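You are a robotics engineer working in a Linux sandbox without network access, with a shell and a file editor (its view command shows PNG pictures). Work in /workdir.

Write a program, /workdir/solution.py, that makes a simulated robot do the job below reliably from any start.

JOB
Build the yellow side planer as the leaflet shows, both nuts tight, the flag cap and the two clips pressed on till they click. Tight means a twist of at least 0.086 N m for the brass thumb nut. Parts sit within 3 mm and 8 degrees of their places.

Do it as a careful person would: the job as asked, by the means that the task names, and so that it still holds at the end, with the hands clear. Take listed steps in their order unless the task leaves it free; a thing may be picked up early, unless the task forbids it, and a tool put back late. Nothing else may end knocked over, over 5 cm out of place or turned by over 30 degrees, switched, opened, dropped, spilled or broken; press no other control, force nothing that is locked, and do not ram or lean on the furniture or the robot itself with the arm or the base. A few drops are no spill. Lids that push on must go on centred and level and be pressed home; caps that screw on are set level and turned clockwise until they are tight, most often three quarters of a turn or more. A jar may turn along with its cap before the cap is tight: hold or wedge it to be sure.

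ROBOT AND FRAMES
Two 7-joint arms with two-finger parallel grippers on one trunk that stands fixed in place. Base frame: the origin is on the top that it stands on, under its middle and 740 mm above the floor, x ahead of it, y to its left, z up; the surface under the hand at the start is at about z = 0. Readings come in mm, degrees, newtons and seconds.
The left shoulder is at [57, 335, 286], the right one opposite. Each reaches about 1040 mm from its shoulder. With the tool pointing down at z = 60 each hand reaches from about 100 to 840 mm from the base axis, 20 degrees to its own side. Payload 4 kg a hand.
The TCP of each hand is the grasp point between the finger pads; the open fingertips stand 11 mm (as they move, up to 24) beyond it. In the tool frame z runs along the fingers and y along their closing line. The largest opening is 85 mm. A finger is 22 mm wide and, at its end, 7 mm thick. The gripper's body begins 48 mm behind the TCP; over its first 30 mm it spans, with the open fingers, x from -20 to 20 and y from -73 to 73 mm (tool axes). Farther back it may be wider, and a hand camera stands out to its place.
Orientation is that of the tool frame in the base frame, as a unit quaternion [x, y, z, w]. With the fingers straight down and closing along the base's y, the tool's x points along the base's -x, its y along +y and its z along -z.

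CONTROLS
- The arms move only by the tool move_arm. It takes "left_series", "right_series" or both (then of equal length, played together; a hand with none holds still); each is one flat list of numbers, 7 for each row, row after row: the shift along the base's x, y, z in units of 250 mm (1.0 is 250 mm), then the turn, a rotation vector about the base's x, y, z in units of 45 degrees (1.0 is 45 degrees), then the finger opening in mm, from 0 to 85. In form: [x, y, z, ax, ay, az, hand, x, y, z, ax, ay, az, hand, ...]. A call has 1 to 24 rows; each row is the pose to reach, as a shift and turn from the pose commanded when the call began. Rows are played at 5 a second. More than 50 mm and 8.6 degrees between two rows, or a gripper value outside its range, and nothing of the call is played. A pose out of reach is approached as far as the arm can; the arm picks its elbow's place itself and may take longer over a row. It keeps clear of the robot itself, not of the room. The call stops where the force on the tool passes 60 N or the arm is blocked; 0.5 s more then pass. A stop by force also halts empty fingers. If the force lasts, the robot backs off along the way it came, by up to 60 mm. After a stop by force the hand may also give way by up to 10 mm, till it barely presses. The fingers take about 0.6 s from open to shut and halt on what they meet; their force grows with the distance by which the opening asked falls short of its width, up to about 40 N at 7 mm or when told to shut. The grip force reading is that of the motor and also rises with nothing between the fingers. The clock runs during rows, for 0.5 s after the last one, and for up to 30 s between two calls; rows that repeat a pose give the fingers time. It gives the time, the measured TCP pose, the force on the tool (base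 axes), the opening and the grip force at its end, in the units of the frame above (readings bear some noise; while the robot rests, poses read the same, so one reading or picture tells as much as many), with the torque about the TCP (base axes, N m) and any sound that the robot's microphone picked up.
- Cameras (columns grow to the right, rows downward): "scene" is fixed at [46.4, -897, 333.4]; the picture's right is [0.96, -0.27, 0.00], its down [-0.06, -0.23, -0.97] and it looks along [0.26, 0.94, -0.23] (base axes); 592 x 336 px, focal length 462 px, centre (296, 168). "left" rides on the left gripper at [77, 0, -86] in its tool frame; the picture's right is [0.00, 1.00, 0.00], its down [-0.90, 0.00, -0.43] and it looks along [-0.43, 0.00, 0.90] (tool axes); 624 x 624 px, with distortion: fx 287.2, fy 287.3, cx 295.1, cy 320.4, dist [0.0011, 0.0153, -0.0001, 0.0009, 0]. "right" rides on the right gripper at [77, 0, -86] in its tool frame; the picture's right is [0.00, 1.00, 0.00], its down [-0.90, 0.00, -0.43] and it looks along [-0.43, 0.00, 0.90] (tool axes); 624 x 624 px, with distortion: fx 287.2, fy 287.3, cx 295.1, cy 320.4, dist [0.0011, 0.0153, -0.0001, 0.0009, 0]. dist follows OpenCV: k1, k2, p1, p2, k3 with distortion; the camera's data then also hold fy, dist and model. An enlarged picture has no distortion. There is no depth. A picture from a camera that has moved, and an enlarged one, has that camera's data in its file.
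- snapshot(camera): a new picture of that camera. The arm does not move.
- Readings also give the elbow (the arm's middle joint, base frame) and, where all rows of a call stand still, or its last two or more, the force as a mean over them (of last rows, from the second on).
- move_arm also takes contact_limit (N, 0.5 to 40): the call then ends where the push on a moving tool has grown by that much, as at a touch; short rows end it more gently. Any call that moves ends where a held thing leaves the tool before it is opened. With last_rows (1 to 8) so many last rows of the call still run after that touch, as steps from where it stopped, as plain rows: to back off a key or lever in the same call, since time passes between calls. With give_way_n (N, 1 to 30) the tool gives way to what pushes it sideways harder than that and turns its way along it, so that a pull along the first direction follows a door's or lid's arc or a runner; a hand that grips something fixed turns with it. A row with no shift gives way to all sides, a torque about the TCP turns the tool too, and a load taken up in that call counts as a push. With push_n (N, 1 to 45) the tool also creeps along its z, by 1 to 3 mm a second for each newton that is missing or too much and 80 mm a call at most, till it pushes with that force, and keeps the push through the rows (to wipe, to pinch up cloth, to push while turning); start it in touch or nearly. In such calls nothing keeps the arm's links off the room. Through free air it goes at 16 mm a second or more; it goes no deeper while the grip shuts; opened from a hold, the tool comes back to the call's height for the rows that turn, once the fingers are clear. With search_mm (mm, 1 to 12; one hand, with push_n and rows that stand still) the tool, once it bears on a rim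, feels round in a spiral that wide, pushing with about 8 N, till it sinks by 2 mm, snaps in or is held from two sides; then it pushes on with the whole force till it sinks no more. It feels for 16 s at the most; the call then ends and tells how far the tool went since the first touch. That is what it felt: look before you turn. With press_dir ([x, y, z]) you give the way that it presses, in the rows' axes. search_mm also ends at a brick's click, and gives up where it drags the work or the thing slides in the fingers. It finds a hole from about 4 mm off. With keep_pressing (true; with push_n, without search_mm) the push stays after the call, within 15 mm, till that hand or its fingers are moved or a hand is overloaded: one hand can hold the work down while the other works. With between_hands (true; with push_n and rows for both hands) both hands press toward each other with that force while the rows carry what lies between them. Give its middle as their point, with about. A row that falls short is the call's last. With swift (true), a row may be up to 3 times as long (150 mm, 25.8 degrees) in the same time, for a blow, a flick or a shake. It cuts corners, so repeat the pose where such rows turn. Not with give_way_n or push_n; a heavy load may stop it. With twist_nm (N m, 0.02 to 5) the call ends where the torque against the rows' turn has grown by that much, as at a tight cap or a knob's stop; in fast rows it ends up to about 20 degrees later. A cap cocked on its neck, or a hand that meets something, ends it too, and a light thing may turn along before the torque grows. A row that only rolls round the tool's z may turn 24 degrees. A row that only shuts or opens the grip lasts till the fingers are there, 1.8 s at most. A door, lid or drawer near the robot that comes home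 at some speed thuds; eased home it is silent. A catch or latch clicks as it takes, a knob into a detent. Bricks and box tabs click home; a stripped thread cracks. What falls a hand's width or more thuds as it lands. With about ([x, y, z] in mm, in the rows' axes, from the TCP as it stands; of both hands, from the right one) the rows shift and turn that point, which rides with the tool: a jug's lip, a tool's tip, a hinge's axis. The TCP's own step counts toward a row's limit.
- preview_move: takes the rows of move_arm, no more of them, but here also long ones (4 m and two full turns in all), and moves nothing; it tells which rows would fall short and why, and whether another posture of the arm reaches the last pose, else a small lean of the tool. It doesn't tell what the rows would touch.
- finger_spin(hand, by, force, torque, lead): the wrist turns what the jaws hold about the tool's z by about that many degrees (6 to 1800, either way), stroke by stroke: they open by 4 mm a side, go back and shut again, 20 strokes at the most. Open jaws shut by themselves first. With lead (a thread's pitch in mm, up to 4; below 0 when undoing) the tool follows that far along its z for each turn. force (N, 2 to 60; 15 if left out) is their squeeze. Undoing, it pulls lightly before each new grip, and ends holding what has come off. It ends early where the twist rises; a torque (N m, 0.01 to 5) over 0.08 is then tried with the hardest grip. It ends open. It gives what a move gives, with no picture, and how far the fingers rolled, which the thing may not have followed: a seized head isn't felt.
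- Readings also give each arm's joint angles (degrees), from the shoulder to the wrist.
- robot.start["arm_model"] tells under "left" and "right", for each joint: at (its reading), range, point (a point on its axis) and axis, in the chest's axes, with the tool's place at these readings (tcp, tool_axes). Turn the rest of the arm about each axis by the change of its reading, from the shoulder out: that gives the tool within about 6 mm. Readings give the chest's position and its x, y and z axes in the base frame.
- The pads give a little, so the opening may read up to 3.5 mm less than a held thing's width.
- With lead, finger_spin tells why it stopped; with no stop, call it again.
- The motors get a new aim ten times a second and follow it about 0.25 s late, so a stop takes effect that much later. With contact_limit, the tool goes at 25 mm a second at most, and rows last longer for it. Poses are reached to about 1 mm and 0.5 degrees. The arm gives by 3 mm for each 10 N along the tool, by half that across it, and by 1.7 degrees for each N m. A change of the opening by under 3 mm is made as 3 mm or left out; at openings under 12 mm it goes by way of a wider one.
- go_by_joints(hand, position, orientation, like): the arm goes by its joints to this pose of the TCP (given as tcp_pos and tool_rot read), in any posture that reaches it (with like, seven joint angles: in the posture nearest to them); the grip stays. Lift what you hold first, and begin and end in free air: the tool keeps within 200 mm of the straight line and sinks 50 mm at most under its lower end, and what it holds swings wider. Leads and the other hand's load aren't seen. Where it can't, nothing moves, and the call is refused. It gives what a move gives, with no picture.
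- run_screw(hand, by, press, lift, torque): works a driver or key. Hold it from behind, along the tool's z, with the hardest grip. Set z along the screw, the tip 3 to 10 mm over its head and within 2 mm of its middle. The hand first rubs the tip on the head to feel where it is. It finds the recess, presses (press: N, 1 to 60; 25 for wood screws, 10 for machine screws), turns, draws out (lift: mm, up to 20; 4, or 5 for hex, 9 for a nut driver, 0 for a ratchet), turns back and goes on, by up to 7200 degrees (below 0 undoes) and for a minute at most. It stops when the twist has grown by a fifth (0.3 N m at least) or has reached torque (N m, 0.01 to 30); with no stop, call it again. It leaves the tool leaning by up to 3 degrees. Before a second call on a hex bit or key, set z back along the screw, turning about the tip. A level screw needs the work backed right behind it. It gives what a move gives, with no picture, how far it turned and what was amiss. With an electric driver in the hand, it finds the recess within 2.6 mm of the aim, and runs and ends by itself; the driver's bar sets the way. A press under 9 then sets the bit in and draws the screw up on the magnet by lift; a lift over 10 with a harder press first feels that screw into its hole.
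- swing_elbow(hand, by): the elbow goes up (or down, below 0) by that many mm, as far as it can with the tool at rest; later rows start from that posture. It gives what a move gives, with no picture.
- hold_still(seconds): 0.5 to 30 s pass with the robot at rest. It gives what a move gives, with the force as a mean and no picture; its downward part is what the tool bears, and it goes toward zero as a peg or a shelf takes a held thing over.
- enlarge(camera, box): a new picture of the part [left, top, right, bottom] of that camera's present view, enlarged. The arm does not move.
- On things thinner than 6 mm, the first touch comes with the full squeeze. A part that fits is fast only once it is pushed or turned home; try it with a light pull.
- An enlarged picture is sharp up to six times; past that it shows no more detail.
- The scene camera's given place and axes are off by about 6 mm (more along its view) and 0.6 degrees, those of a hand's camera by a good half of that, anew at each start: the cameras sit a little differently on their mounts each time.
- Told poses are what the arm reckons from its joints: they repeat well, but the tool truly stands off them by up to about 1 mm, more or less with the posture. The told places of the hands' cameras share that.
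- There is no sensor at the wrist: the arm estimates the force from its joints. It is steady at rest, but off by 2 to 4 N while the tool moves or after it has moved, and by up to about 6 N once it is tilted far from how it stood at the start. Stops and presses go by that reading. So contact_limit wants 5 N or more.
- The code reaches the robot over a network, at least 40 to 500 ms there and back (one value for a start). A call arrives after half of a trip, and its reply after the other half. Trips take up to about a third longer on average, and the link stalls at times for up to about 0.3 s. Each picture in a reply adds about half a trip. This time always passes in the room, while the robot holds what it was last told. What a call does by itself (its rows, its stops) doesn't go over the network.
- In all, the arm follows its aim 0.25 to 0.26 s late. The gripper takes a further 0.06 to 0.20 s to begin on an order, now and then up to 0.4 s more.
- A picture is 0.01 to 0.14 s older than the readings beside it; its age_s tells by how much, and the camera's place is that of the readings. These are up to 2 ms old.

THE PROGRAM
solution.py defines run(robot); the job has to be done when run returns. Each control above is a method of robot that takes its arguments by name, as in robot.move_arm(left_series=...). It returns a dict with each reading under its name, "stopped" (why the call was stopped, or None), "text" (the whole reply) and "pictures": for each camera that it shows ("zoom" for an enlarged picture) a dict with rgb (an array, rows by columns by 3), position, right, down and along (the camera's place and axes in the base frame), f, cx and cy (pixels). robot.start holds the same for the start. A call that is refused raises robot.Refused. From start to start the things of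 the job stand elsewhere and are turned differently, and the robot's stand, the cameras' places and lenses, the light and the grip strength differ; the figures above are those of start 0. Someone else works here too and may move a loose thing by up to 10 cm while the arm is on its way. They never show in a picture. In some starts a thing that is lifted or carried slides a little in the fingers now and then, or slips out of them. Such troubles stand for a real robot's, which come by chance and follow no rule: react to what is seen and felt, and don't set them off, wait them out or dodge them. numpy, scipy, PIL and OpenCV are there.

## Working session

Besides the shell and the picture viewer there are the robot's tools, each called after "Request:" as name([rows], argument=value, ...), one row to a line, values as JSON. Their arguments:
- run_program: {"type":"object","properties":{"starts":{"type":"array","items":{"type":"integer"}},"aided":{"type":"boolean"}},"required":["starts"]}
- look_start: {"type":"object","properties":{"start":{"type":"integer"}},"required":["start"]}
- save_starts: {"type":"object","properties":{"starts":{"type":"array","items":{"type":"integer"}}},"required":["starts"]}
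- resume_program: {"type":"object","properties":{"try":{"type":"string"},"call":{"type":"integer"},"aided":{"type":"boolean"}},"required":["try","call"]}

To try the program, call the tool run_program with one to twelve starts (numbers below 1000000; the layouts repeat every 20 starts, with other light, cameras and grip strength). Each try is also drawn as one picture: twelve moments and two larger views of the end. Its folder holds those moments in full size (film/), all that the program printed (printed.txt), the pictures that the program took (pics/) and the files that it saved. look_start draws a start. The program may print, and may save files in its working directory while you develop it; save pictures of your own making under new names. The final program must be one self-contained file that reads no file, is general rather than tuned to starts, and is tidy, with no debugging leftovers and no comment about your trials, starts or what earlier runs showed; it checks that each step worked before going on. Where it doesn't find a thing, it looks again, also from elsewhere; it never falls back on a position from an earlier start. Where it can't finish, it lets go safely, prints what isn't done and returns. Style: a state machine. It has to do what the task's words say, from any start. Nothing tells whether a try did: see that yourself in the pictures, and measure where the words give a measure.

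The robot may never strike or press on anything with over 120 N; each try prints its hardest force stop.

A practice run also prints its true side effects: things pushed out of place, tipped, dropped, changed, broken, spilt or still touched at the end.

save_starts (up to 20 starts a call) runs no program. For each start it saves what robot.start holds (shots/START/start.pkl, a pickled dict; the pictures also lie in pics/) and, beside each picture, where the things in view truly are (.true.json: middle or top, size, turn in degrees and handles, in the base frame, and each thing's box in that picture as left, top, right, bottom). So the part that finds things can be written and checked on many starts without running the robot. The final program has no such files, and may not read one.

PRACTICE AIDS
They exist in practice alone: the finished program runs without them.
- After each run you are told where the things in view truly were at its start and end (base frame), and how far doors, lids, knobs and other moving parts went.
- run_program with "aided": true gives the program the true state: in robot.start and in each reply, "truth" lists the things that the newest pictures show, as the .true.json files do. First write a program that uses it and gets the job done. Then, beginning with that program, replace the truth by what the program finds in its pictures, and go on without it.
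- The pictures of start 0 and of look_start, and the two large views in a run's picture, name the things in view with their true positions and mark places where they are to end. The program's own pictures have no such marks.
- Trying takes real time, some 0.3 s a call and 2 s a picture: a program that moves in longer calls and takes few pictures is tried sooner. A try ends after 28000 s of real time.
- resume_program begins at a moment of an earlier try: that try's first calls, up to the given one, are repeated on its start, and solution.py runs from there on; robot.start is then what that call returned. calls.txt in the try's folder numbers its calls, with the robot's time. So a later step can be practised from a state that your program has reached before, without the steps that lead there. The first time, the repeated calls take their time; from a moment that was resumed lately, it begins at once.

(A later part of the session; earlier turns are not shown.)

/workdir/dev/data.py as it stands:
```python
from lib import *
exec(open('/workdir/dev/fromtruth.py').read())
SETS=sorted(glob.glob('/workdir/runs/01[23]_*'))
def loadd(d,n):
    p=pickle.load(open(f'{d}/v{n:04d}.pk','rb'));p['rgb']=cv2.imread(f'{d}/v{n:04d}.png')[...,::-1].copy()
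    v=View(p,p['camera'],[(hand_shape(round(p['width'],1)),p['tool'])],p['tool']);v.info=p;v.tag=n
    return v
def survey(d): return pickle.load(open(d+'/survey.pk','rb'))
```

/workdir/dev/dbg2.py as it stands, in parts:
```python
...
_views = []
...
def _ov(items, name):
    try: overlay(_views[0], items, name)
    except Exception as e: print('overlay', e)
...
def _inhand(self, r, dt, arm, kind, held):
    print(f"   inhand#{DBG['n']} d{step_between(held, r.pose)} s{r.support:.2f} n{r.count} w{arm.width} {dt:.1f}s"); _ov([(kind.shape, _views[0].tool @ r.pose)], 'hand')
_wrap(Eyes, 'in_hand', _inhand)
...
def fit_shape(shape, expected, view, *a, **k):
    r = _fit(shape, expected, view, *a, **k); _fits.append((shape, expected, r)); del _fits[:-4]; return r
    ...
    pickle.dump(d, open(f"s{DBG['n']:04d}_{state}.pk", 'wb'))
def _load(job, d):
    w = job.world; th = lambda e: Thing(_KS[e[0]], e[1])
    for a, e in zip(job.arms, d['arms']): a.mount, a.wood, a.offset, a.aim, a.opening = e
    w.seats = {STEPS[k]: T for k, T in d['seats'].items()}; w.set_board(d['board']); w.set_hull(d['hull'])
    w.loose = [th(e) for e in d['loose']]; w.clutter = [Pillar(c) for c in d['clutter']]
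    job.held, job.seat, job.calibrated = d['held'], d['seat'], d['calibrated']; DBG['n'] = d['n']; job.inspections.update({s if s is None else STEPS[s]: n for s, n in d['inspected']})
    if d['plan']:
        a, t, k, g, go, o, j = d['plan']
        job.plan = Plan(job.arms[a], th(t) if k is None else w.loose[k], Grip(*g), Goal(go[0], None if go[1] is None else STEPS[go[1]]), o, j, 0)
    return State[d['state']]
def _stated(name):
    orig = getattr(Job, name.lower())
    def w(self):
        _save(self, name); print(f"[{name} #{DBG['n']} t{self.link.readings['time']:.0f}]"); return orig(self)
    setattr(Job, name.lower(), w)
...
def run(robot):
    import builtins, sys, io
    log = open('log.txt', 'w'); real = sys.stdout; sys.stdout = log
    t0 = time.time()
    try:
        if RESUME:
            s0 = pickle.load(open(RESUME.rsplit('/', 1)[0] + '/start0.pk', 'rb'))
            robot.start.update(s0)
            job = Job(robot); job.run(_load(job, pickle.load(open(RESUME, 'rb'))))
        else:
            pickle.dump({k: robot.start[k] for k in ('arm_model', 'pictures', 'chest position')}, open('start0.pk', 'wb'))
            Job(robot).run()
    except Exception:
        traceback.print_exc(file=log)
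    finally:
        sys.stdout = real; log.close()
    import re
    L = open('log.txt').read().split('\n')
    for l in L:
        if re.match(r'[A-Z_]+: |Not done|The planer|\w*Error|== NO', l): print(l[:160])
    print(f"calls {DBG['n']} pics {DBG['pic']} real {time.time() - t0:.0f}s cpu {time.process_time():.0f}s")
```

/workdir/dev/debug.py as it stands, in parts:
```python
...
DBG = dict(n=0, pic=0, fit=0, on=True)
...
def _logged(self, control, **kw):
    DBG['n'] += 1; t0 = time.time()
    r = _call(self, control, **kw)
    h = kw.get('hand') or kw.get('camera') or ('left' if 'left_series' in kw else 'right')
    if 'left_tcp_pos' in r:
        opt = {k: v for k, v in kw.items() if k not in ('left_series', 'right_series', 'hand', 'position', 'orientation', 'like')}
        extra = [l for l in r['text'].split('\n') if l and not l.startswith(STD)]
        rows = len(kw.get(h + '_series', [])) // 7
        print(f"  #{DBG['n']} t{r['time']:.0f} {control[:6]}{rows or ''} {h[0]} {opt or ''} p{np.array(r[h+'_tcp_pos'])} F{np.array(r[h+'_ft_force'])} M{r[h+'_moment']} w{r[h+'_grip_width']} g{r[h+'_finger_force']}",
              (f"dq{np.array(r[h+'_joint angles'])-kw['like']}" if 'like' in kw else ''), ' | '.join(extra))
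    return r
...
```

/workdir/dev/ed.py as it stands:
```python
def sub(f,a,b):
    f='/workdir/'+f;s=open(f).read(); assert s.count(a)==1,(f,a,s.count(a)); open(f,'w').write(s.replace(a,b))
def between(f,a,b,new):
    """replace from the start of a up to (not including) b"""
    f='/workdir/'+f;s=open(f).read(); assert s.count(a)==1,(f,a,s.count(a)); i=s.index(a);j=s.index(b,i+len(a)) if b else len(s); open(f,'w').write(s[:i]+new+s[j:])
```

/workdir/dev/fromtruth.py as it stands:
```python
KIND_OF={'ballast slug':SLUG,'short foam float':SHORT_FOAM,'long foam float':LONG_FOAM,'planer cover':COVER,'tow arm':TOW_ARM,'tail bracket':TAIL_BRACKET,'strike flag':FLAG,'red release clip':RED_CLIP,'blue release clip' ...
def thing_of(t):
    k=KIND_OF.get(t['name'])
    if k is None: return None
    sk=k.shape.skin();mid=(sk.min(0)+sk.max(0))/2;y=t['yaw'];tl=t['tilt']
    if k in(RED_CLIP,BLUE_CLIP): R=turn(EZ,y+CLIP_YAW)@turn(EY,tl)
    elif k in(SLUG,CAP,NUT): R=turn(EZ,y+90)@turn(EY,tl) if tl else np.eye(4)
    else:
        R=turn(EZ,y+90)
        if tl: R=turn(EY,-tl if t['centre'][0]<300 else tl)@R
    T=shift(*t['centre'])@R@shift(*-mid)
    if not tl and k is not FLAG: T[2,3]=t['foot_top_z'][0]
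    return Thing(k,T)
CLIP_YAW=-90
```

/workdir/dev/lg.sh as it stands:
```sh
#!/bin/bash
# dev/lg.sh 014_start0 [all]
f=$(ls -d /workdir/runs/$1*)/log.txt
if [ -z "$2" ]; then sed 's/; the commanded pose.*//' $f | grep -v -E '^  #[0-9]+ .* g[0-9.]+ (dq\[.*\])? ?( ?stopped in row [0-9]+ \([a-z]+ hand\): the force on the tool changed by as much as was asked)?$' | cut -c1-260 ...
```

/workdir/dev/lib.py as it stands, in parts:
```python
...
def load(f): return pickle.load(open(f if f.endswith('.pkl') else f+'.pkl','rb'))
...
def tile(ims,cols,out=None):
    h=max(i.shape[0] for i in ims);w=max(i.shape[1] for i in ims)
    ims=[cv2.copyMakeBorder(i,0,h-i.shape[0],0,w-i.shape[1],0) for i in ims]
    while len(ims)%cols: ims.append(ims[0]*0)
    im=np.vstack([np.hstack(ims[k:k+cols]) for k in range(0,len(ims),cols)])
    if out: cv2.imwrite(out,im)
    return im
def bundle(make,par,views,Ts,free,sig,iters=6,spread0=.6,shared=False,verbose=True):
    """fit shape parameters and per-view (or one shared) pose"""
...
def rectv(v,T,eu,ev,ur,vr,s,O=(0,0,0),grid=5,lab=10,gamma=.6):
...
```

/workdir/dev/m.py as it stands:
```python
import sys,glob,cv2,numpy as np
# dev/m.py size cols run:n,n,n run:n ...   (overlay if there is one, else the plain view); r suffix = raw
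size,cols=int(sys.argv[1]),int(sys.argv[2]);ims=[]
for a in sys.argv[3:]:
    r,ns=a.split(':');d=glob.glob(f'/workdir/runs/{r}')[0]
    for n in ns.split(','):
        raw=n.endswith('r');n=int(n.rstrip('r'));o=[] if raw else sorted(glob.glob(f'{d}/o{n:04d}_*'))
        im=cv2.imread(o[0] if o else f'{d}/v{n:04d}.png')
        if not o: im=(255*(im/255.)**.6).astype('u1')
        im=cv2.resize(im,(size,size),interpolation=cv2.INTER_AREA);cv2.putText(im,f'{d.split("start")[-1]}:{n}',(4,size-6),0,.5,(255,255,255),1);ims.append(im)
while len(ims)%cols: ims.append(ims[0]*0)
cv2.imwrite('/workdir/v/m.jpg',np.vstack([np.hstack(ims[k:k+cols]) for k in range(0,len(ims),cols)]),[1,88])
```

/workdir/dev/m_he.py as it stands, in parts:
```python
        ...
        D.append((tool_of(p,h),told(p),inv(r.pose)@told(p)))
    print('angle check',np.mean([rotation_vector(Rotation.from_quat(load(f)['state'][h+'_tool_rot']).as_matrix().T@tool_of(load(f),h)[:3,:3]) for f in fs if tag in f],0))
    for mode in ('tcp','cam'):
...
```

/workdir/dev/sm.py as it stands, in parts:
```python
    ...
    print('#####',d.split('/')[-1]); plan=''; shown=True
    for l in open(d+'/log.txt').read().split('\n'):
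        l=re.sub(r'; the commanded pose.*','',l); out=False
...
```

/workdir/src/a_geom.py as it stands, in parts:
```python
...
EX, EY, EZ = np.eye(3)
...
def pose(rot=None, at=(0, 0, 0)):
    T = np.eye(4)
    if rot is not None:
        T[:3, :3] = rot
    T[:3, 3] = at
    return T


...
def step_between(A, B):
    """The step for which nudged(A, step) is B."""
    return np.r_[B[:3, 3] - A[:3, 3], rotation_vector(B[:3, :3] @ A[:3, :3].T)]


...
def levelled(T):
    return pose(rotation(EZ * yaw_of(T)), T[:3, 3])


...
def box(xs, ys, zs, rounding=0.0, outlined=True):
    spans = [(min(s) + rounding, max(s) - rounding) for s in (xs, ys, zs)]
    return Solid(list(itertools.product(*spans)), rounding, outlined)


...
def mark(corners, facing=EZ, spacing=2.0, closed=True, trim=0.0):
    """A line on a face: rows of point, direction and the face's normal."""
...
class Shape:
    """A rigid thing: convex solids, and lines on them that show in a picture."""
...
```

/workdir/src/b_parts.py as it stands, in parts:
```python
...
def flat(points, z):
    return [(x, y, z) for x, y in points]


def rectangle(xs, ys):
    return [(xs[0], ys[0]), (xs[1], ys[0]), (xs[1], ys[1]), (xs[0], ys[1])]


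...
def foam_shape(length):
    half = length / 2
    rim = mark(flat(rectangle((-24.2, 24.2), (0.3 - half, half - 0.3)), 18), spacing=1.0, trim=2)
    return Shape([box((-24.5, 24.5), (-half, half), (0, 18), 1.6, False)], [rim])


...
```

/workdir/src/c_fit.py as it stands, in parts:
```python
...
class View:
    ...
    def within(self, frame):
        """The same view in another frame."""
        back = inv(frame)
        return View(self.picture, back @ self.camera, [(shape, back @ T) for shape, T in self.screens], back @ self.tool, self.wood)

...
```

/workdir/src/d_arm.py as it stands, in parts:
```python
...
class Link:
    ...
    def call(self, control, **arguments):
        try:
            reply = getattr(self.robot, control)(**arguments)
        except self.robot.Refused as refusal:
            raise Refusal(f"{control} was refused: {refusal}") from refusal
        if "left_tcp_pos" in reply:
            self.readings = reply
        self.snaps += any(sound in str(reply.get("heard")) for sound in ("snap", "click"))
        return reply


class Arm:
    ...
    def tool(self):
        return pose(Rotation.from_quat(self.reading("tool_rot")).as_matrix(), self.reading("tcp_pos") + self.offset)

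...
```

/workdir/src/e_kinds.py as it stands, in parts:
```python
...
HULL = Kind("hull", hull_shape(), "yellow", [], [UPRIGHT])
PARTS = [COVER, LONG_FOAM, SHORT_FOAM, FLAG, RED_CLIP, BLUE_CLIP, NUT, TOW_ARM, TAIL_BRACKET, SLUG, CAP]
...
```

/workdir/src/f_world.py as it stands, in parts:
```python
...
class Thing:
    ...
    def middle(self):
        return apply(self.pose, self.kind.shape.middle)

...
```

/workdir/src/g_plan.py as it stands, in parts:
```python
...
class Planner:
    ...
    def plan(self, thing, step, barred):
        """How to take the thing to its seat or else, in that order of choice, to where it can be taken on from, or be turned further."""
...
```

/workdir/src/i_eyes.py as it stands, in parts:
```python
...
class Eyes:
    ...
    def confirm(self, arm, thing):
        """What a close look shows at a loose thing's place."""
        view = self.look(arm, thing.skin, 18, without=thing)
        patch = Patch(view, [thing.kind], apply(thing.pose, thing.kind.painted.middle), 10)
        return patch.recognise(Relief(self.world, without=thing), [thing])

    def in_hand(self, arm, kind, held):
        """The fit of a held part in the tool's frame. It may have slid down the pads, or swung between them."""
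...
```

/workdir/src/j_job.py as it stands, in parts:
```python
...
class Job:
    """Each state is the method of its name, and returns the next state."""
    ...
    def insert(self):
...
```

View /workdir/v/m.jpg

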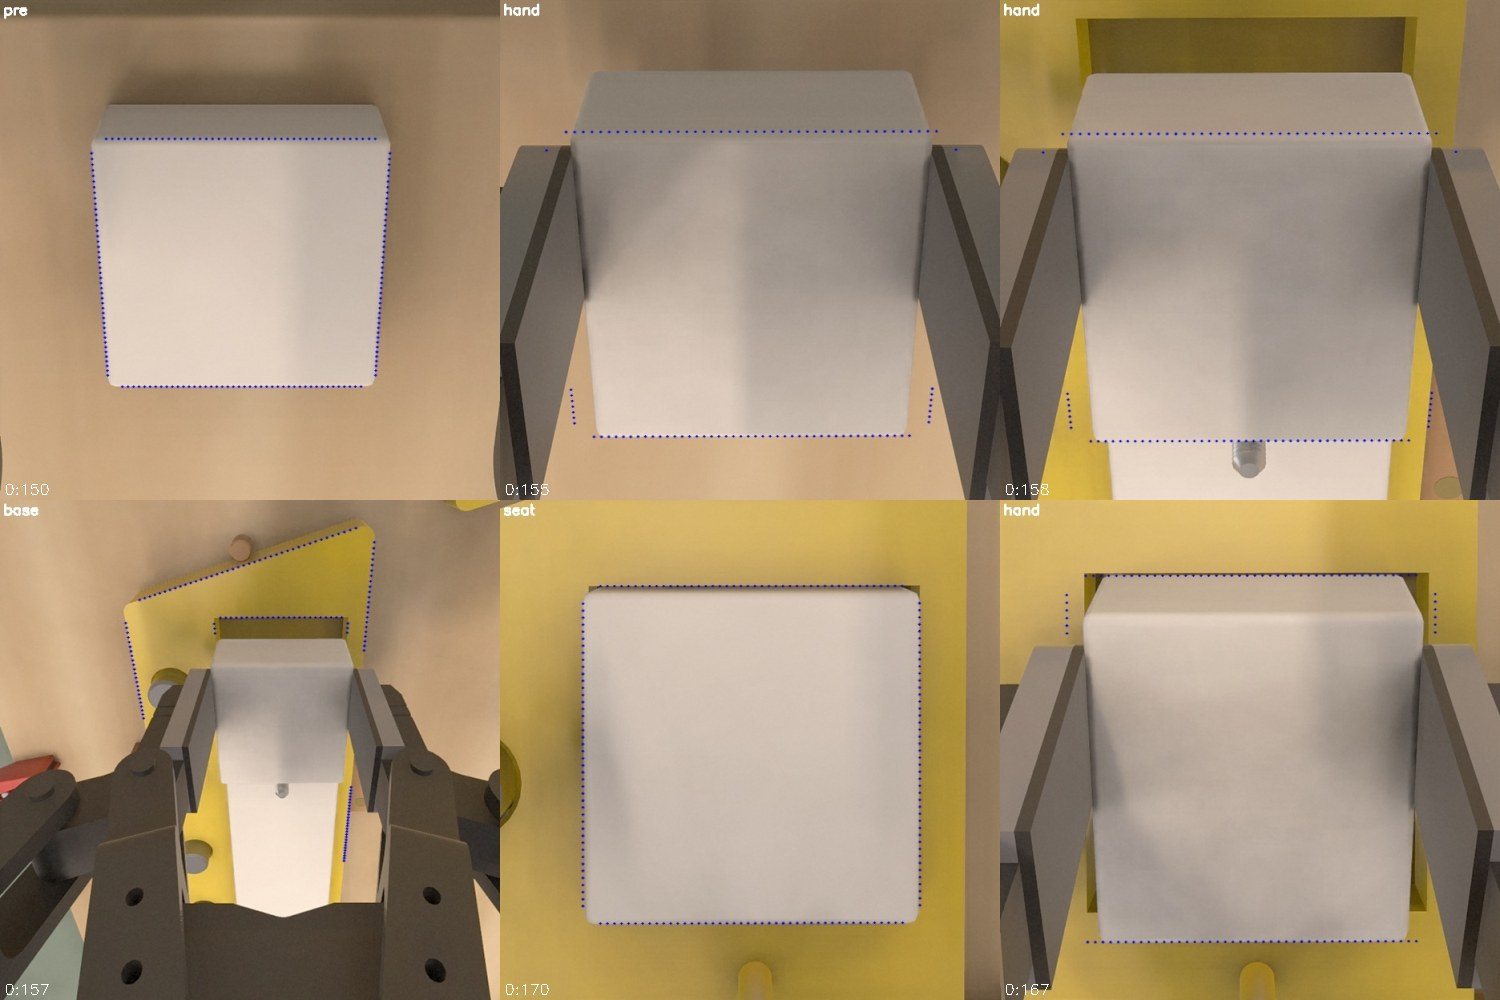

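```bash
cd /workdir && cat > dev/rp.py <<'EOF'
# offline replay of saved states and views
from data import *
import time,types,re
_src=open('/workdir/dev/dbg2.py').read(); _KS=PARTS+[HULL]; DBG={}
exec(_src[_src.index('def _load'):_src.index('def _stated')])
def rundir(r): return glob.glob(f'/workdir/runs/{r}')[0]
def setarm(arm,tool,joints,width):
    R=arm.link.readings; R[arm.name+'_tcp_pos']=tool[:3,3]-arm.offset; R[arm.name+'_tool_rot']=Rotation.from_matrix(tool[:3,:3]).as_quat()
    R[arm.name+'_joint angles']=joints; R[arm.name+'_grip_width']=width
def job_at(r,n,state='*'):
    d=rundir(r); s0=pickle.load(open(d+'/start0.pk','rb'))
    for h in ('left','right'): s0.update({h+'_tcp_pos':[0,0,0],h+'_tool_rot':[0,1,0,0],h+'_grip_width':85,h+'_joint angles':[0]*7,h+'_finger_force':30})
    job=Job(types.SimpleNamespace(start=s0)); f=[f for f in sorted(glob.glob(f'{d}/s[0-9]*_{state}.pk'),key=os.path.getmtime) if int(f.split('/')[-1][1:5])<=n][-1]
    job.state=_load(job,pickle.load(open(f,'rb'))); job.dir=d
    return job
def use_view(job,n):
    v=loadd(job.dir,n); v.wood=v.info['wood']; arm=job.arms[v.info['arm']=='right']; setarm(arm,v.tool,v.info['joints'],v.info['width'])
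    base=list(v.screens)
    def look(*a,**k): v.screens=list(base); return v
    arm.look=look; return arm,v
def loglines(r): return open(rundir(r)+'/log.txt').read().split('\n')
EOF
python3 - <<'EOF'
import sys; sys.path.insert(0,'/workdir/dev')
from ed import *
sub('src/b_parts.py',"(0, 18), 1.6, False)], [rim])","(0, 18), 1.6)], [rim])")
sub('src/b_parts.py',"18), spacing=1.0, trim=2)","18), trim=2)")
sub('dev/dbg2.py',"_ov([(kind.shape, _views[0].tool @ r.pose)], 'hand')","_ov([(_fits[-1][0], _views[0].tool @ r.pose)], 'hand')")
EOF
cat > dev/t_hand.py <<'EOF'
from rp import *
import sys
for r in sys.argv[2:]:
  for l in loglines(r):
    m=re.match(r'   (inhand|seat|confirm)#(\d+)',l)
    if l.startswith('== '): cur=l; held=None
    if m and sys.argv[1] in cur:
        n=int(m.group(2)); job=job_at(r,n-1); arm,v=use_view(job,n); kind=job.plan.thing.kind
        if m.group(1)=='inhand':
            if held is None: held=job.held
            f=job.eyes.in_hand(arm,kind,held); print(r[-2:],n,kind.name,step_between(held,f.pose).round(1),round(f.support,2),f.count,'| was',l.split(' d')[1][:45]); held=f.pose
        elif m.group(1)=='confirm':
            s=job.eyes.confirm(arm,job.plan.thing); print(r[-2:],n,'confirm',s.thing.middle.round(1),f'{s.support:.2f} {s.fill:.2f} {s.worth:.2f}','| was',l[22:90])
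        elif job.state.name=='RELEASE':
            view=job.eyes.look(arm); f=fit_shape(kind.shape,job.seat,view,(0.7,0.7,3,2,2,2),2.5); print(r[-2:],n,'seat',step_between(job.seat,f.pose).round(1),round(f.support,2),f.count,'| was',l[12:])
EOF
python3 dev/t_hand.py foam 019_start0 019_start21 019_start24 019_start25
```

```text
t0 132 confirm [334.7 180.2  26.3] 0.94 0.79 2.10 | was am [334.7 179.9  26.5] up[ 0. -0.  1.] s0.99 f0.79 v1.00 w2.15 d[-0.
t0 137 long foam float [-0.8  0.   1.4 -0.  -1.2  0.1] 0.9 372 | was [-0.2  0.   0.8 -0.  -0.4  0.1] s0.98 n258 w4
t0 140 long foam float [ 0.1  0.  -0.3 -0.   0.2  0. ] 0.9 376 | was [ 0.1  0.  -0.3 -0.   0.2  0. ] s0.97 n258 w4
t0 143 long foam float [ 0.2  0.  -0.2  0.   0.2  0. ] 0.9 327 | was [ 0.1  0.  -0.1  0.   0.1  0. ] s0.97 n259 w4
t0 146 seat [ 0.2 -0.1  0.3  0.4 -0.1 -0.1] 0.96 393 | was long foam  d[ 0.2 -0.4  0.4 -0.1 -0.1 -0.1] s0.99 n306
t0 150 confirm [334.3 299.5  26.3] 0.93 0.89 2.24 | was oam[334.4 300.   26.6] up[-0.  0.  1.] s0.97 f0.89 v1.00 w2.28 d[-1.
t0 155 short foam float [-0.9 -0.   0.5  0.1 -0.4  0.1] 0.89 304 | was [ 0.1 -0.   0.3  0.1 -0.6  0.1] s0.93 n128 w4
t0 158 short foam float [-0.1 -0.   0.1  0.  -0.2  0. ] 0.86 305 | was [ 0.1  0.  -0.  -0.  -0.   0. ] s0.85 n128 w4
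t0 161 short foam float [ -2.    0.   -1.3   0.1 -15.9   0. ] 0.86 222 | was [ -1.8   0.   -1.5   0.  -13.7  -0.1] s0.96 n
t0 164 short foam float [ 1.2  0.  -1.  -0.   7.  -0.1] 0.87 295 | was [-0.1 -0.2 -0.6 -0.2 -9.1 -0.1] s0.80 n127 w4
t0 167 short foam float [ 0.1  0.  -0.5 -0.  -2.   0. ] 0.92 291 | was [ 0.  -0.  -0.6  0.  -1.2  0. ] s0.82 n150 w4
t0 170 seat [ 0.  -0.5 -0.  -0.5  0.1  0.1] 0.98 324 | was short foam d[-0.  -0.3  1.3 -2.6  0.3  0. ] s0.92 n176
21 142 confirm [166.9 274.6   8. ] 0.97 0.66 1.96 | was am [167.  275.    8.7] up[-0. -0.  1.] s0.87 f0.64 v1.00 w1.85 d[-0.
21 147 long foam float [-1.2  0.   2.5 -0.1  0.3  0. ] 0.94 274 | was [-1.1  0.   1.2 -0.1  0.3  0. ] s0.99 n194 w4
21 151 long foam float [ 0.1 -0.  -0.1 -0.  -0.1 -0. ] 0.93 279 | was [ 0.1 -0.  -0.2 -0.  -0.1 -0. ] s0.99 n195 w4
21 154 long foam float [ 0.1  0.  -0.4  0.   0.2 -0. ] 0.93 277 | was [ 0.1  0.  -0.4  0.   0.3  0. ] s0.99 n193 w4
21 157 seat [ 0.5 -0.3 -0.5  0.2  0.   0. ] 0.98 437 | was long foam  d[ 0.5 -0.3 -0.5  0.3  0.1  0. ] s0.97 n306
21 162 confirm [335.5 351.3  26.2] 0.93 0.94 2.30 | was oam[335.5 351.8  26.5] up[0. 0. 1.] s0.97 f0.94 v1.00 w2.34 d[ 0.6  
21 167 short foam float [-2.3  0.2  2.5 -0.4 -2.4 -0. ] 0.86 299 | was [ 0.   0.1  0.5 -0.1  1.   0.1] s0.86 n127 w4
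21 170 short foam float [-0.1 -0.   0.2 -0.  -0.2  0. ] 0.84 300 | was [-0.   0.1  0.4 -0.1 -1.4 -0. ] s0.82 n129 w4
21 173 short foam float [ -2.5  -0.   -3.   -0.1 -15.3   0.1] 0.85 216 | was [ -3.4  -0.   -2.3  -0.2 -19.4   0.1] s0.95 n
21 176 short foam float [ 0.6  0.  -0.5 -0.2 -0.4  0.1] 0.8 290 | was [-0.2 -0.1 -1.  -0.2 -7.6 -0. ] s0.80 n128 w4
21 179 short foam float [ 1.1 -0.1 -2.3  0.2  0.9 -0.1] 0.91 287 | was [ 0.3 -0.2 -2.  -0.1 -1.9 -0.1] s0.88 n149 w4
21 182 seat [ 0.1 -0.2 -0.4 -0.4 -0.  -0. ] 0.98 327 | was short foam d[ 0.1 -0.   0.7 -1.7  0.1 -0. ] s0.96 n176
24 148 confirm [334.1 180.6  26.2] 0.92 0.84 2.14 | was am [334.1 180.2  26.4] up[-0.  0.  1.] s0.98 f0.83 v1.00 w2.20 d[ 0.
24 153 long foam float [-0.9  0.   1.1 -0.1 -1.2 -0.2] 0.87 369 | was [-0.2  0.   0.5  0.1 -0.3 -0. ] s0.97 n257 w4
24 156 long foam float [ 0.2 -0.  -0.4  0.   0.2  0.1] 0.88 372 | was [ 0.   0.  -0.1  0.   0.   0. ] s0.98 n257 w4
24 159 long foam float [ 0.1  0.  -0.1 -0.   0.1 -0. ] 0.88 323 | was [ 0.   0.  -0.1 -0.   0.1  0. ] s0.99 n257 w4
24 162 seat [-0.2  0.2  0.1  0.2 -0.1  0.1] 0.94 391 | was long foam  d[-0.3 -0.8  0.4  0.5  0.   0.1] s0.96 n306
24 166 confirm [334.2 300.4  26.5] 0.94 0.95 2.32 | was oam[334.3 300.9  26.7] up[0. 0. 1.] s0.95 f0.95 v1.00 w2.34 d[ 0.9  
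24 171 short foam float [-1.4  0.   1.9  0.  -2.  -0. ] 0.9 301 | was [ 0.2  0.1  0.6  0.   0.9 -0.1] s0.89 n128 w4
24 174 short foam float [ 0.1 -0.  -0.   0.   0.2 -0. ] 0.84 305 | was [ 0.4  0.1  0.1 -0.3 -1.   0.1] s0.85 n128 w4
24 177 short foam float [ -1.1   0.1  -3.5  -0.2 -11.5   0. ] 0.89 219 | was [ -3.   -0.   -2.2  -0.6 -17.6  -0.8] s0.93 n
24 180 short foam float [ 0.4  0.  -0.3 -0.3  0.5 -0. ] 0.87 295 | was [ 0.3  0.1 -1.2 -0.7 -8.4  0.6] s0.80 n167 w4
24 183 short foam float [ 0.1  0.  -1.7  0.1 -4.6 -0.1] 0.92 279 | was [ 0.  -0.2 -2.   0.4 -2.3 -0.1] s0.86 n151 w4
24 186 seat [ 0.6 -0.6 -0.2 -0.1  0.  -0.1] 0.98 327 | was short foam d[ 0.6 -0.3  0.2  0.7  0.4 -0.1] s0.99 n176
25 162 confirm [257.6 198.2  26. ] 0.92 0.89 2.16 | was am [261.3 198.2  26.2] up[ 0. -0.  1.] s0.83 f0.87 v1.00 w2.10 d[ 2.
25 167 long foam float [-3.6  0.2  1.4 -0.2 -0.5  0.1] 0.87 376 | was [ 1.1  0.3  0.2 -0.6 -2.6 -0.5] s0.76 n260 w4
25 170 long foam float [ 0.1 -0.1 -0.2  0.   0.2  0.1] 0.9 370 | was [ 0.2 -0.5 -0.3 -0.2  0.2 -0. ] s0.80 n287 w4
25 173 long foam float [-1.6  0.1 -0.9 -0.4 -7.8  0. ] 0.91 324 | was [-2.6  0.3 -1.8  0.2 -5.6  0.6] s0.90 n306 w4
25 176 long foam float [ 0.  -0.  -0.5 -0.   0.4  0.1] 0.89 370 | was [-0.4  0.2  0.6 -0.  -0.6 -0.1] s0.80 n278 w4
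25 179 long foam float [-1.3 -0.  -0.1  0.1 -6.3  0. ] 0.9 332 | was [ 0.5 -0.1  1.  -0.2 -5.   0.3] s0.84 n260 w4
25 182 seat [ 0.2 -0.1  4.9 -5.2  0.6 -0.2] 0.83 405 | was BAD long foam  d[ 0.2 -0.1  5.  -5.1  0.6 -0.2] s0.85 n306
25 198 confirm [341.8 -30.8  35. ] 0.96 0.79 2.13 | was am [341.8 -30.6  35.1] up[-0.   0.1  1. ] s0.98 f0.78 v1.00 w2.15 d[
25 203 long foam float [-0.   0.1  1.   0.1 -0.6  0.2] 0.89 378 | was [ 0.4  0.   0.9  0.1 -0.2  0.2] s0.97 n258 w4
25 206 long foam float [ 0.1  0.  -0.3 -0.   0.3  0. ] 0.9 383 | was [ 0.3  0.  -0.4 -0.   0.3  0. ] s0.91 n267 w4
25 209 long foam float [-0.  -0.  -1.3  0.2 -4.2 -0. ] 0.91 347 | was [ 0.8 -0.  -1.4  0.2 -4.7 -0. ] s0.95 n279 w4
25 212 seat [ 0.2 -0.3  0.6 -0.3  0.1  0.2] 0.95 393 | was long foam  d[ 0.2  1.   0.8 -0.9  0.1  0.2] s0.97 n306
25 217 confirm [151.2 185.6   8.4] 0.89 0.62 1.83 | was oam[152.1 185.8   8.8] up[-0.  0.  1.] s0.98 f0.60 v1.00 w1.91 d[-0.
25 223 short foam float [-2.   0.1  2.5  0.1 -1.4 -0.1] 0.88 304 | was [ 0.3 -0.1  0.6  0.   1.8  0.1] s0.83 n128 w4
25 226 short foam float [ 0.1 -0.  -0.1  0.   0.1  0. ] 0.82 304 | was [-0.1  0.1  0.4  0.1 -1.7 -0.2] s0.81 n129 w4
25 229 short foam float [ 0.1 -0.  -0.  -0.  -0.3  0. ] 0.9 212 | was [-0.2  0.   0.1 -0.1  0.1  0. ] s0.98 n129 w4
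25 232 seat [ 0.3 -1.4 -0.8 -0.6  0.  -0.3] 0.94 298 | was short foam d[ 0.3 -0.7 -0.6  0.4  0.  -0.4] s0.98 n176
```

```bash
cd /workdir && cat > dev/m_foam.py <<'EOF'
from rp import *
from scipy.spatial import cKDTree
def mk(L):
    def make(p):
        hx,hy=p['hx'],L/2+p['dy']
        rim=mark(flat(rectangle((p['in']-hx,hx-p['in']),(p['in']-hy,hy-p['in'])),p['h']-p['dn']),trim=2.5)
        return Shape([box((-hx,hx),(-hy,hy),(0,p['h']),p['r'])],[rim])
    return make
for L,items in ((49,[('019_start0',150),('019_start21',162),('019_start24',166),('019_start25',217)]),(114,[('019_start0',132),('019_start21',142),('019_start24',148),('019_start25',162)])):
    vs=[];Ts=[]
    for r,n in items:
        job=job_at(r,n-1);arm,v=use_view(job,n);s=job.eyes.confirm(arm,job.plan.thing);T=levelled(s.thing.pose);T[2,3]=18 if T[2,3]>9 else 0
        vs.append(v);Ts.append(T)
    p,_=bundle(mk(L),{'hx':24.5,'dy':0,'in':.3,'dn':0,'h':18,'r':1.6},vs,Ts,['hx','dy','in','r'],(2,2,.1,.1,.1,2))
    if L==49: tile([rectv(v,T,EX,EY,(-32,32),(-32,32),7,O=(0,0,18),grid=2,lab=8) for v,T in zip(vs,_)][:3],3,'/workdir/v/m.jpg')
EOF
python3 dev/m_foam.py;  python3 dev/m.py 640 2 019_start21:167r,170r,173r,176r; cp v/m.jpg v/m2.jpg; python3 dev/m_foam.py >/dev/null
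```

```text
Traceback (most recent call last):
  File "/workdir/dev/m_foam.py", line 14, in <module>
    p,_=bundle(mk(L),{'hx':24.5,'dy':0,'in':.3,'dn':0,'h':18,'r':1.6},vs,Ts,['hx','dy','in','r'],(2,2,.1,.1,.1,2))
        ~~~~~~^^^^^^^^^^^^^^^^^^^^^^^^^^^^^^^^^^^^^^^^^^^^^^^^^^^^^^^^^^^^^^^^^^^^^^^^^^^^^^^^^^^^^^^^^^^^^^^^^^^^
  File "/workdir/dev/lib.py", line 35, in bundle
    P2=edge_points(s2,T,v)[0]; d,idx=cKDTree(P2).query(e.points)
                                     ^^^^^^^
NameError: name 'cKDTree' is not defined
Traceback (most recent call last):
  File "/workdir/dev/m_foam.py", line 14, in <module>
    p,_=bundle(mk(L),{'hx':24.5,'dy':0,'in':.3,'dn':0,'h':18,'r':1.6},vs,Ts,['hx','dy','in','r'],(2,2,.1,.1,.1,2))
        ~~~~~~^^^^^^^^^^^^^^^^^^^^^^^^^^^^^^^^^^^^^^^^^^^^^^^^^^^^^^^^^^^^^^^^^^^^^^^^^^^^^^^^^^^^^^^^^^^^^^^^^^^^
  File "/workdir/dev/lib.py", line 35, in bundle
    P2=edge_points(s2,T,v)[0]; d,idx=cKDTree(P2).query(e.points)
                                     ^^^^^^^
NameError: name 'cKDTree' is not defined
```

View /workdir/v/m2.jpg

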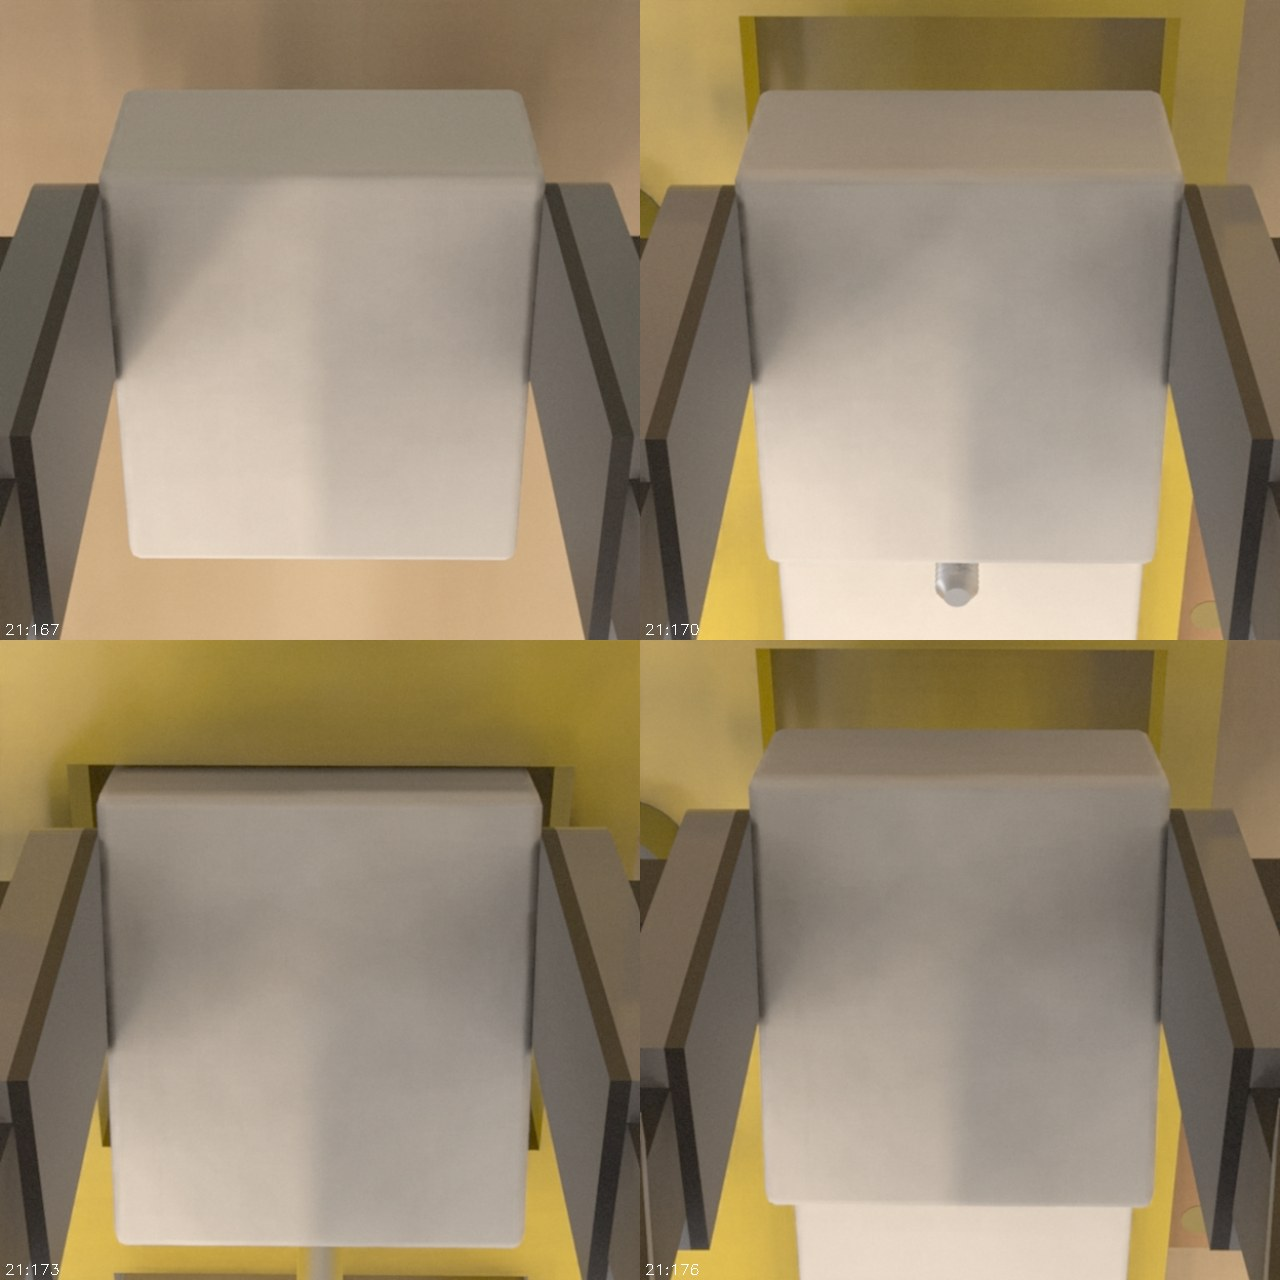

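```bash
cd /workdir && sed -i '1s/.*/import pickle,sys,glob,os\nfrom scipy.spatial import cKDTree/' dev/lib.py && cat >> dev/m_foam.py <<'EOF'
print('held')
for L,items in ((49,[('019_start0',155),('019_start21',167),('019_start24',171),('019_start25',223)]),(114,[('019_start0',137),('019_start21',147),('019_start24',153)])):
    for r,n in items:
        job=job_at(r,n-1);arm,v=use_view(job,n);w=arm.width
        T=job.held
        p,Ts=bundle(mk(L),{'hx':w/2,'dy':-.2,'in':.3,'dn':0,'h':18,'r':1.6},[v.within(v.tool)],[T],['hx','dy','in'],(2,2,1,.5,2,.5),verbose=False)
        print(r,n,'w/2',w/2,{k:round(float(x),2) for k,x in p.items()},step_between(T,Ts[0]))
EOF
python3 dev/m_foam.py
```

```text
{'hx': 24.1, 'dy': -0.76, 'in': 0.0, 'r': 0.07} rms 0.03932063955866547
{'hx': 24.09, 'dy': -0.88, 'in': -0.0, 'r': 0.07} rms 0.04380578232919611
held
019_start0 155 w/2 21.55 {'hx': 21.64, 'dy': -0.15, 'in': 0.89, 'dn': 0.0, 'h': 18.0, 'r': 1.6} [-1.18 -0.03  0.86  0.17 -1.85  0.11]
019_start21 167 w/2 21.0 {'hx': 20.8, 'dy': -0.4, 'in': 0.89, 'dn': 0.0, 'h': 18.0, 'r': 1.6} [-0.78  0.22  0.65 -0.34 -1.94 -0.01]
019_start24 171 w/2 21.85 {'hx': 21.75, 'dy': -0.19, 'in': 0.9, 'dn': 0.0, 'h': 18.0, 'r': 1.6} [-0.47  0.06  0.71  0.11 -1.33  0.04]
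019_start25 223 w/2 21.95 {'hx': 21.8, 'dy': -0.2, 'in': 0.91, 'dn': 0.0, 'h': 18.0, 'r': 1.6} [-0.82  0.07  1.17  0.1  -0.57 -0.05]
019_start0 137 w/2 20.95 {'hx': 20.94, 'dy': -0.16, 'in': 0.26, 'dn': 0.0, 'h': 18.0, 'r': 1.6} [-0.44  0.03  0.66 -0.03 -0.86  0.14]
019_start21 147 w/2 20.8 {'hx': 20.55, 'dy': -0.29, 'in': 0.28, 'dn': 0.0, 'h': 18.0, 'r': 1.6} [-0.32  0.02  0.04 -0.12  0.31  0.04]
019_start24 153 w/2 20.65 {'hx': 20.58, 'dy': -0.25, 'in': 0.25, 'dn': 0.0, 'h': 18.0, 'r': 1.6} [-0.3   0.01  0.06  0.16 -0.66 -0.06]
```

View /workdir/v/m.jpg

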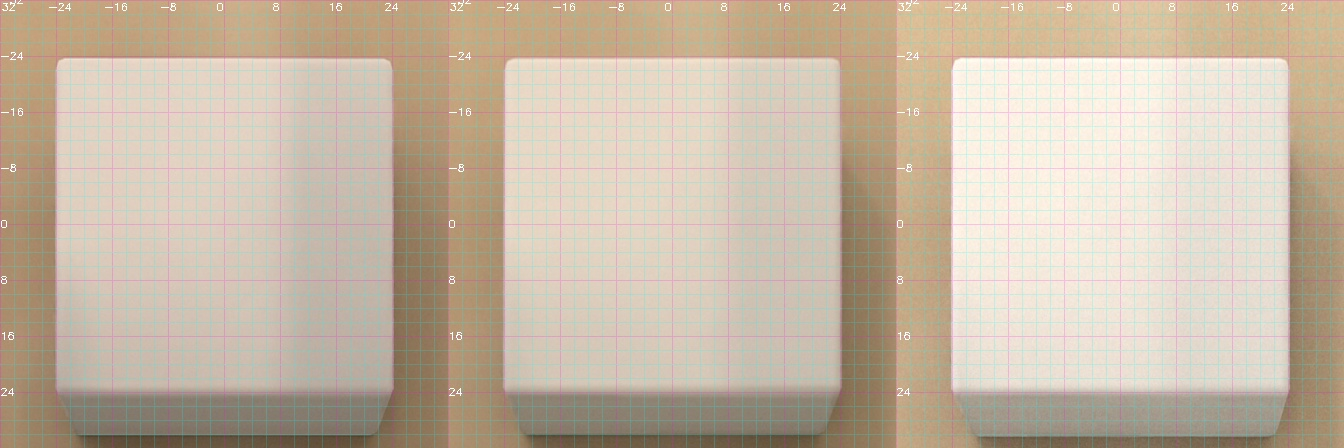

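```bash
cd /workdir && sed -i "s/(0,p\['h'\]),p\['r'\])\],\[rim\])/(0,p['h']),p['r'])])/; s/\['hx','dy','in','r'\]/['hx','dy','r']/; s/\['hx','dy','in'\],(2,2,1,.5,2,.5)/['hx'],(2,2,1,.5,2,.5)/; s/'dy':-.2,/'dy':0,/" dev/m_foam.py && python3 dev/m_foam.py; python3 - <<'EOF'
import sys; sys.path.insert(0,'/workdir/dev')
exec(open('/workdir/dev/m_foam.py').read().split('for L,items')[0])
for r_ in (1.0,1.3,1.6,2.0,2.4):
  out=[]
  for L,items in ((49,[('019_start0',150),('019_start21',162),('019_start24',166),('019_start25',217)]),(114,[('019_start0',132),('019_start24',148),('019_start25',162)])):
    for r,n in items:
        job=job_at(r,n-1);arm,v=use_view(job,n);s=job.eyes.confirm(arm,job.plan.thing);T=levelled(s.thing.pose);T[2,3]=18 if T[2,3]>9 else 0
        f=fit_shape(mk(L)({'hx':24.5,'dy':0,'in':.3,'dn':0,'h':18,'r':r_}),T,v,(2,2,3,.2,.2,2),1.0); out.append((f.pose[2,3]-T[2,3],f.support))
  print(r_,np.array(out).T)
EOF
```

```text
{'hx': 24.33, 'dy': -0.14, 'r': 1.62} rms 0.02519034941240158
{'hx': 24.32, 'dy': -0.37, 'r': 1.69} rms 0.03707147075025226
held
019_start0 155 w/2 21.55 {'hx': 21.54, 'dy': 0.0, 'in': 0.3, 'dn': 0.0, 'h': 18.0, 'r': 1.6} [-0.53 -0.03  0.14  0.17  0.13  0.11]
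019_start21 167 w/2 21.0 {'hx': 20.76, 'dy': 0.0, 'in': 0.3, 'dn': 0.0, 'h': 18.0, 'r': 1.6} [-0.48  0.15  0.41 -0.19  0.61  0.15]
019_start24 171 w/2 21.85 {'hx': 21.7, 'dy': 0.0, 'in': 0.3, 'dn': 0.0, 'h': 18.0, 'r': 1.6} [-0.05  0.07  0.27  0.13  0.38  0.08]
019_start25 223 w/2 21.95 {'hx': 21.74, 'dy': 0.0, 'in': 0.3, 'dn': 0.0, 'h': 18.0, 'r': 1.6} [-0.39  0.08  0.71  0.06  1.01 -0.09]
019_start0 137 w/2 20.95 {'hx': 20.98, 'dy': 0.0, 'in': 0.3, 'dn': 0.0, 'h': 18.0, 'r': 1.6} [-0.63  0.03  0.8  -0.04 -0.68  0.14]
019_start21 147 w/2 20.8 {'hx': 20.55, 'dy': 0.0, 'in': 0.3, 'dn': 0.0, 'h': 18.0, 'r': 1.6} [-0.53  0.03 -0.03 -0.13  0.29  0.03]
019_start24 153 w/2 20.65 {'hx': 20.64, 'dy': 0.0, 'in': 0.3, 'dn': 0.0, 'h': 18.0, 'r': 1.6} [-0.59 -0.02  0.34  0.11 -0.47 -0.05]
1.0 [[-1.95 -2.15 -1.73 -1.91 -1.46 -1.75 -1.74]
 [ 0.99  0.98  0.98  0.99  0.99  0.98  0.98]]
1.3 [[-1.49 -1.67 -1.25 -1.44 -1.18 -1.47 -1.46]
 [ 0.99  0.99  0.99  1.    0.99  0.98  0.98]]
1.6 [[-1.02 -1.19 -0.77 -0.97 -0.91 -1.19 -1.18]
 [ 0.99  0.99  0.99  1.    0.99  0.98  0.98]]
2.0 [[-0.37 -0.54 -0.12 -0.33 -0.56 -0.83 -0.81]
 [ 0.98  0.97  0.98  0.98  0.99  0.98  0.98]]
2.4 [[ 0.28  0.13  0.53  0.32 -0.2  -0.47 -0.44]
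 [ 0.94  0.94  0.94  0.95  0.99  0.98  0.98]]
```

```bash
cd /workdir && python3 - <<'EOF'
import sys; sys.path.insert(0,'/workdir/dev')
from ed import *
between('src/b_parts.py','def foam_shape','def slug_shape','''def foam_shape(length):
    return Shape([box((-24.4, 24.4), (0.15 - length / 2, length / 2 - 0.15), (0, 18), 1.6)])


''')
EOF
dev/lg.sh 019_start24 | grep -E "id#|confirm#(308|434)|survey|SURVEY" | cut -c1-120 | head -70
```

```text
   id#4 hull[455.2 198.4  38.9] up[ 0. -0.  1.] s0.65 f0.80 v1.00 w1.76 0.4s
   id#8 hull[455.7 187.5  38.8] up[-0.  0.  1.] s0.56 f0.79 v1.00 w1.71 0.4s
   id#9 hull[331.1 -44.   38.3] up[-0. -0.  1.] s0.91 f0.63 v1.00 w1.83 0.4s
[SURVEY #18 t66]
   id#23 cover[453.6 205.8  33.4] up[ 0. -0.  1.] s0.97 f0.79 v1.00 w2.09 0.5s
   id#24 long foam [333.7 180.5  26.9] up[-0.  0.  1.] s0.99 f0.94 v1.00 w2.29 0.5s
   id#25 short foam[333.3 299.9  27. ] up[ 0. -0.  1.] s0.99 f0.93 v1.00 w2.34 0.5s
   id#26 thumb nut[399.5  12.   24.3] up[-0.  0.  1.] s0.86 f0.98 v1.00 w2.21 0.4s
   id#27 slug[167.2 150.2   9. ] up[ 0. -0.  1.] s0.71 f0.77 v1.00 w1.81 1.0s
   id#28 slug[151.2 217.1   9. ] up[ 0. -0.  1.] s0.71 f0.76 v1.00 w1.92 1.0s
   id#29 slug[210.  276.2  27. ] up[ 0. -0.  1.] s0.73 f0.73 v1.00 w1.91 1.6s
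   id#30 slug[271.9 238.4  27. ] up[-0. -0.  1.] s0.79 f0.70 v1.00 w1.94 1.1s
   id#34 flag[ 376.6 -293.8   29.9] up[-0. -0.  1.] s0.96 f0.84 v0.30 w2.16 UNSURE 0.4s
   id#35 red clip[ 178.7 -276.     7.6] up[-1.  0. -0.] s0.92 f0.96 v1.00 w2.26 0.5s
   id#36 blue clip[ 193.2 -380.    17.1] up[-0.8 -0.3 -0.5] s0.94 f0.92 v1.00 w2.18 0.6s
   id#37 thumb nut[ 392.2 -239.2   34.9] up[-1. -0. -0.] s0.63 f0.86 v1.00 w1.73 0.6s
   id#38 tow arm[ 320.8 -199.1   47.2] up[ 0. -0.  1.] s0.89 f0.76 v1.00 w1.87 2.5s
   id#39 tail brack[ 315.9 -346.3   32.8] up[0. 0. 1.] s0.91 f0.89 v1.00 w2.13 1.1s
   id#40 tail brack[ 201.9 -359.8   48.3] up[ 0.1 -0.8 -0.6] s0.40 f0.57 v1.00 w0.98 UNSURE 2.6s
   id#41 flag cap[ 245.2 -196.7   24. ] up[ 0. -0.  1.] s0.78 f0.70 v1.00 w1.75 1.6s
   id#54 flag[ 371.7 -288.3   42.8] up[-0.1  0.   1. ] s0.88 f0.85 v0.33 w2.01 UNSURE 0.4s
   id#58 flag[ 357.9 -298.5   25.1] up[0.1 0.1 1. ] s0.27 f0.79 v1.00 w1.45 UNSURE 0.4s
   id#62 flag[ 375.3 -291.1   46.2] up[-0.1 -0.2  1. ] s0.71 f0.58 v0.00 w1.49 UNSURE 0.4s
   surveyed; missing {'flag': 1} clutter 1
   confirm#308 thumb nut[ 393.8 -239.3   32.2] up[ 0. -0.  1.] s0.49 f0.77 v1.00 w1.59 UNSURE d[  -4.6   -1.    -9.   12
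[SURVEY #308 t803]
   id#317 flag[ 376.9 -293.5   29.7] up[-0.  0.  1.] s0.98 f0.80 v0.33 w2.09 UNSURE 0.4s
   id#318 blue clip[ 184.4 -394.2    7.5] up[ 0.  1. -0.] s0.81 f0.93 v1.00 w2.04 0.6s
   id#319 thumb nut[ 392.4 -238.8   34.9] up[-1. -0. -0.] s0.61 f0.83 v1.00 w1.67 0.6s
   id#320 thumb nut[ 224.6 -164.1   24.3] up[-0. -0.  1.] s0.84 f0.77 v1.00 w1.93 0.6s
   id#321 flag cap[ 245.4 -196.3   24. ] up[ 0. -0.  1.] s0.79 f0.70 v1.00 w1.76 2.3s
   id#328 flag[ 368.6 -380.8   25.1] up[ 0.  -0.2  1. ] s0.43 f0.04 v0.79 w0.54 UNSURE 0.5s
   id#335 flag[ 371.7 -288.1   43. ] up[-0.1  0.   1. ] s0.85 f0.73 v0.30 w1.81 UNSURE 0.5s
   id#339 flag[ 376.8 -292.6   31.6] up[-0.  -0.1  1. ] s0.73 f0.90 v0.24 w1.88 UNSURE 0.4s
   id#343 flag[ 375.1 -291.2   46.4] up[-0.1 -0.2  1. ] s0.67 f0.26 v0.00 w1.04 UNSURE 0.5s
   surveyed; missing {'flag': 1} clutter 1
[SURVEY #401 t1197]
   id#409 flag[ 376.9 -292.7   29.7] up[-0.  0.  1.] s0.97 f0.86 v0.31 w2.17 UNSURE 0.3s
   id#410 red clip[ 178.8 -275.8    7.6] up[-1.  0. -0.] s0.92 f0.96 v1.00 w2.21 0.6s
   id#411 blue clip[ 184.2 -394.3    7.5] up[ 0.  1. -0.] s0.84 f0.93 v1.00 w2.06 0.6s
   id#412 flag cap[ 245.4 -195.4   24. ] up[ 0. -0.  1.] s0.79 f0.68 v1.00 w1.70 1.8s
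   id#419 flag[ 376.9 -292.1   27.6] up[0.  0.2 1. ] s0.82 f0.16 v0.77 w1.07 UNSURE 0.4s
   id#426 flag[ 376.4 -292.3   29.3] up[-0.  0.  1.] s0.95 f0.82 v0.36 w2.10 UNSURE 0.4s
   id#430 flag[ 377.2 -293.1   29.8] up[-0. -0.  1.] s0.87 f0.83 v1.00 w2.04 0.3s
   surveyed; missing {} clutter 1
   confirm#434 flag[ 376.8 -291.8   29.2] up[-0. -0.  1.] s0.92 f0.18 v1.00 w1.28 UNSURE d[-0.3  1.3 -0.2  0.3 -0.1 -0.1
[SURVEY #434 t1339]
   id#443 flag[ 376.6 -292.7   29.6] up[-0.  0.  1.] s0.95 f0.88 v0.32 w2.20 UNSURE 0.4s
   id#444 flag cap[ 245.3 -195.7   24. ] up[ 0. -0.  1.] s0.81 f0.71 v1.00 w1.79 1.6s
   id#457 flag[ 376.3 -292.2   29.5] up[-0.  0.  1.] s0.94 f0.87 v0.30 w2.16 UNSURE 0.3s
   id#461 flag[ 376.7 -293.6   29.7] up[-0.  0.  1.] s0.88 f0.89 v1.00 w2.13 0.3s
   surveyed; missing {'flag': 1} clutter 1
```

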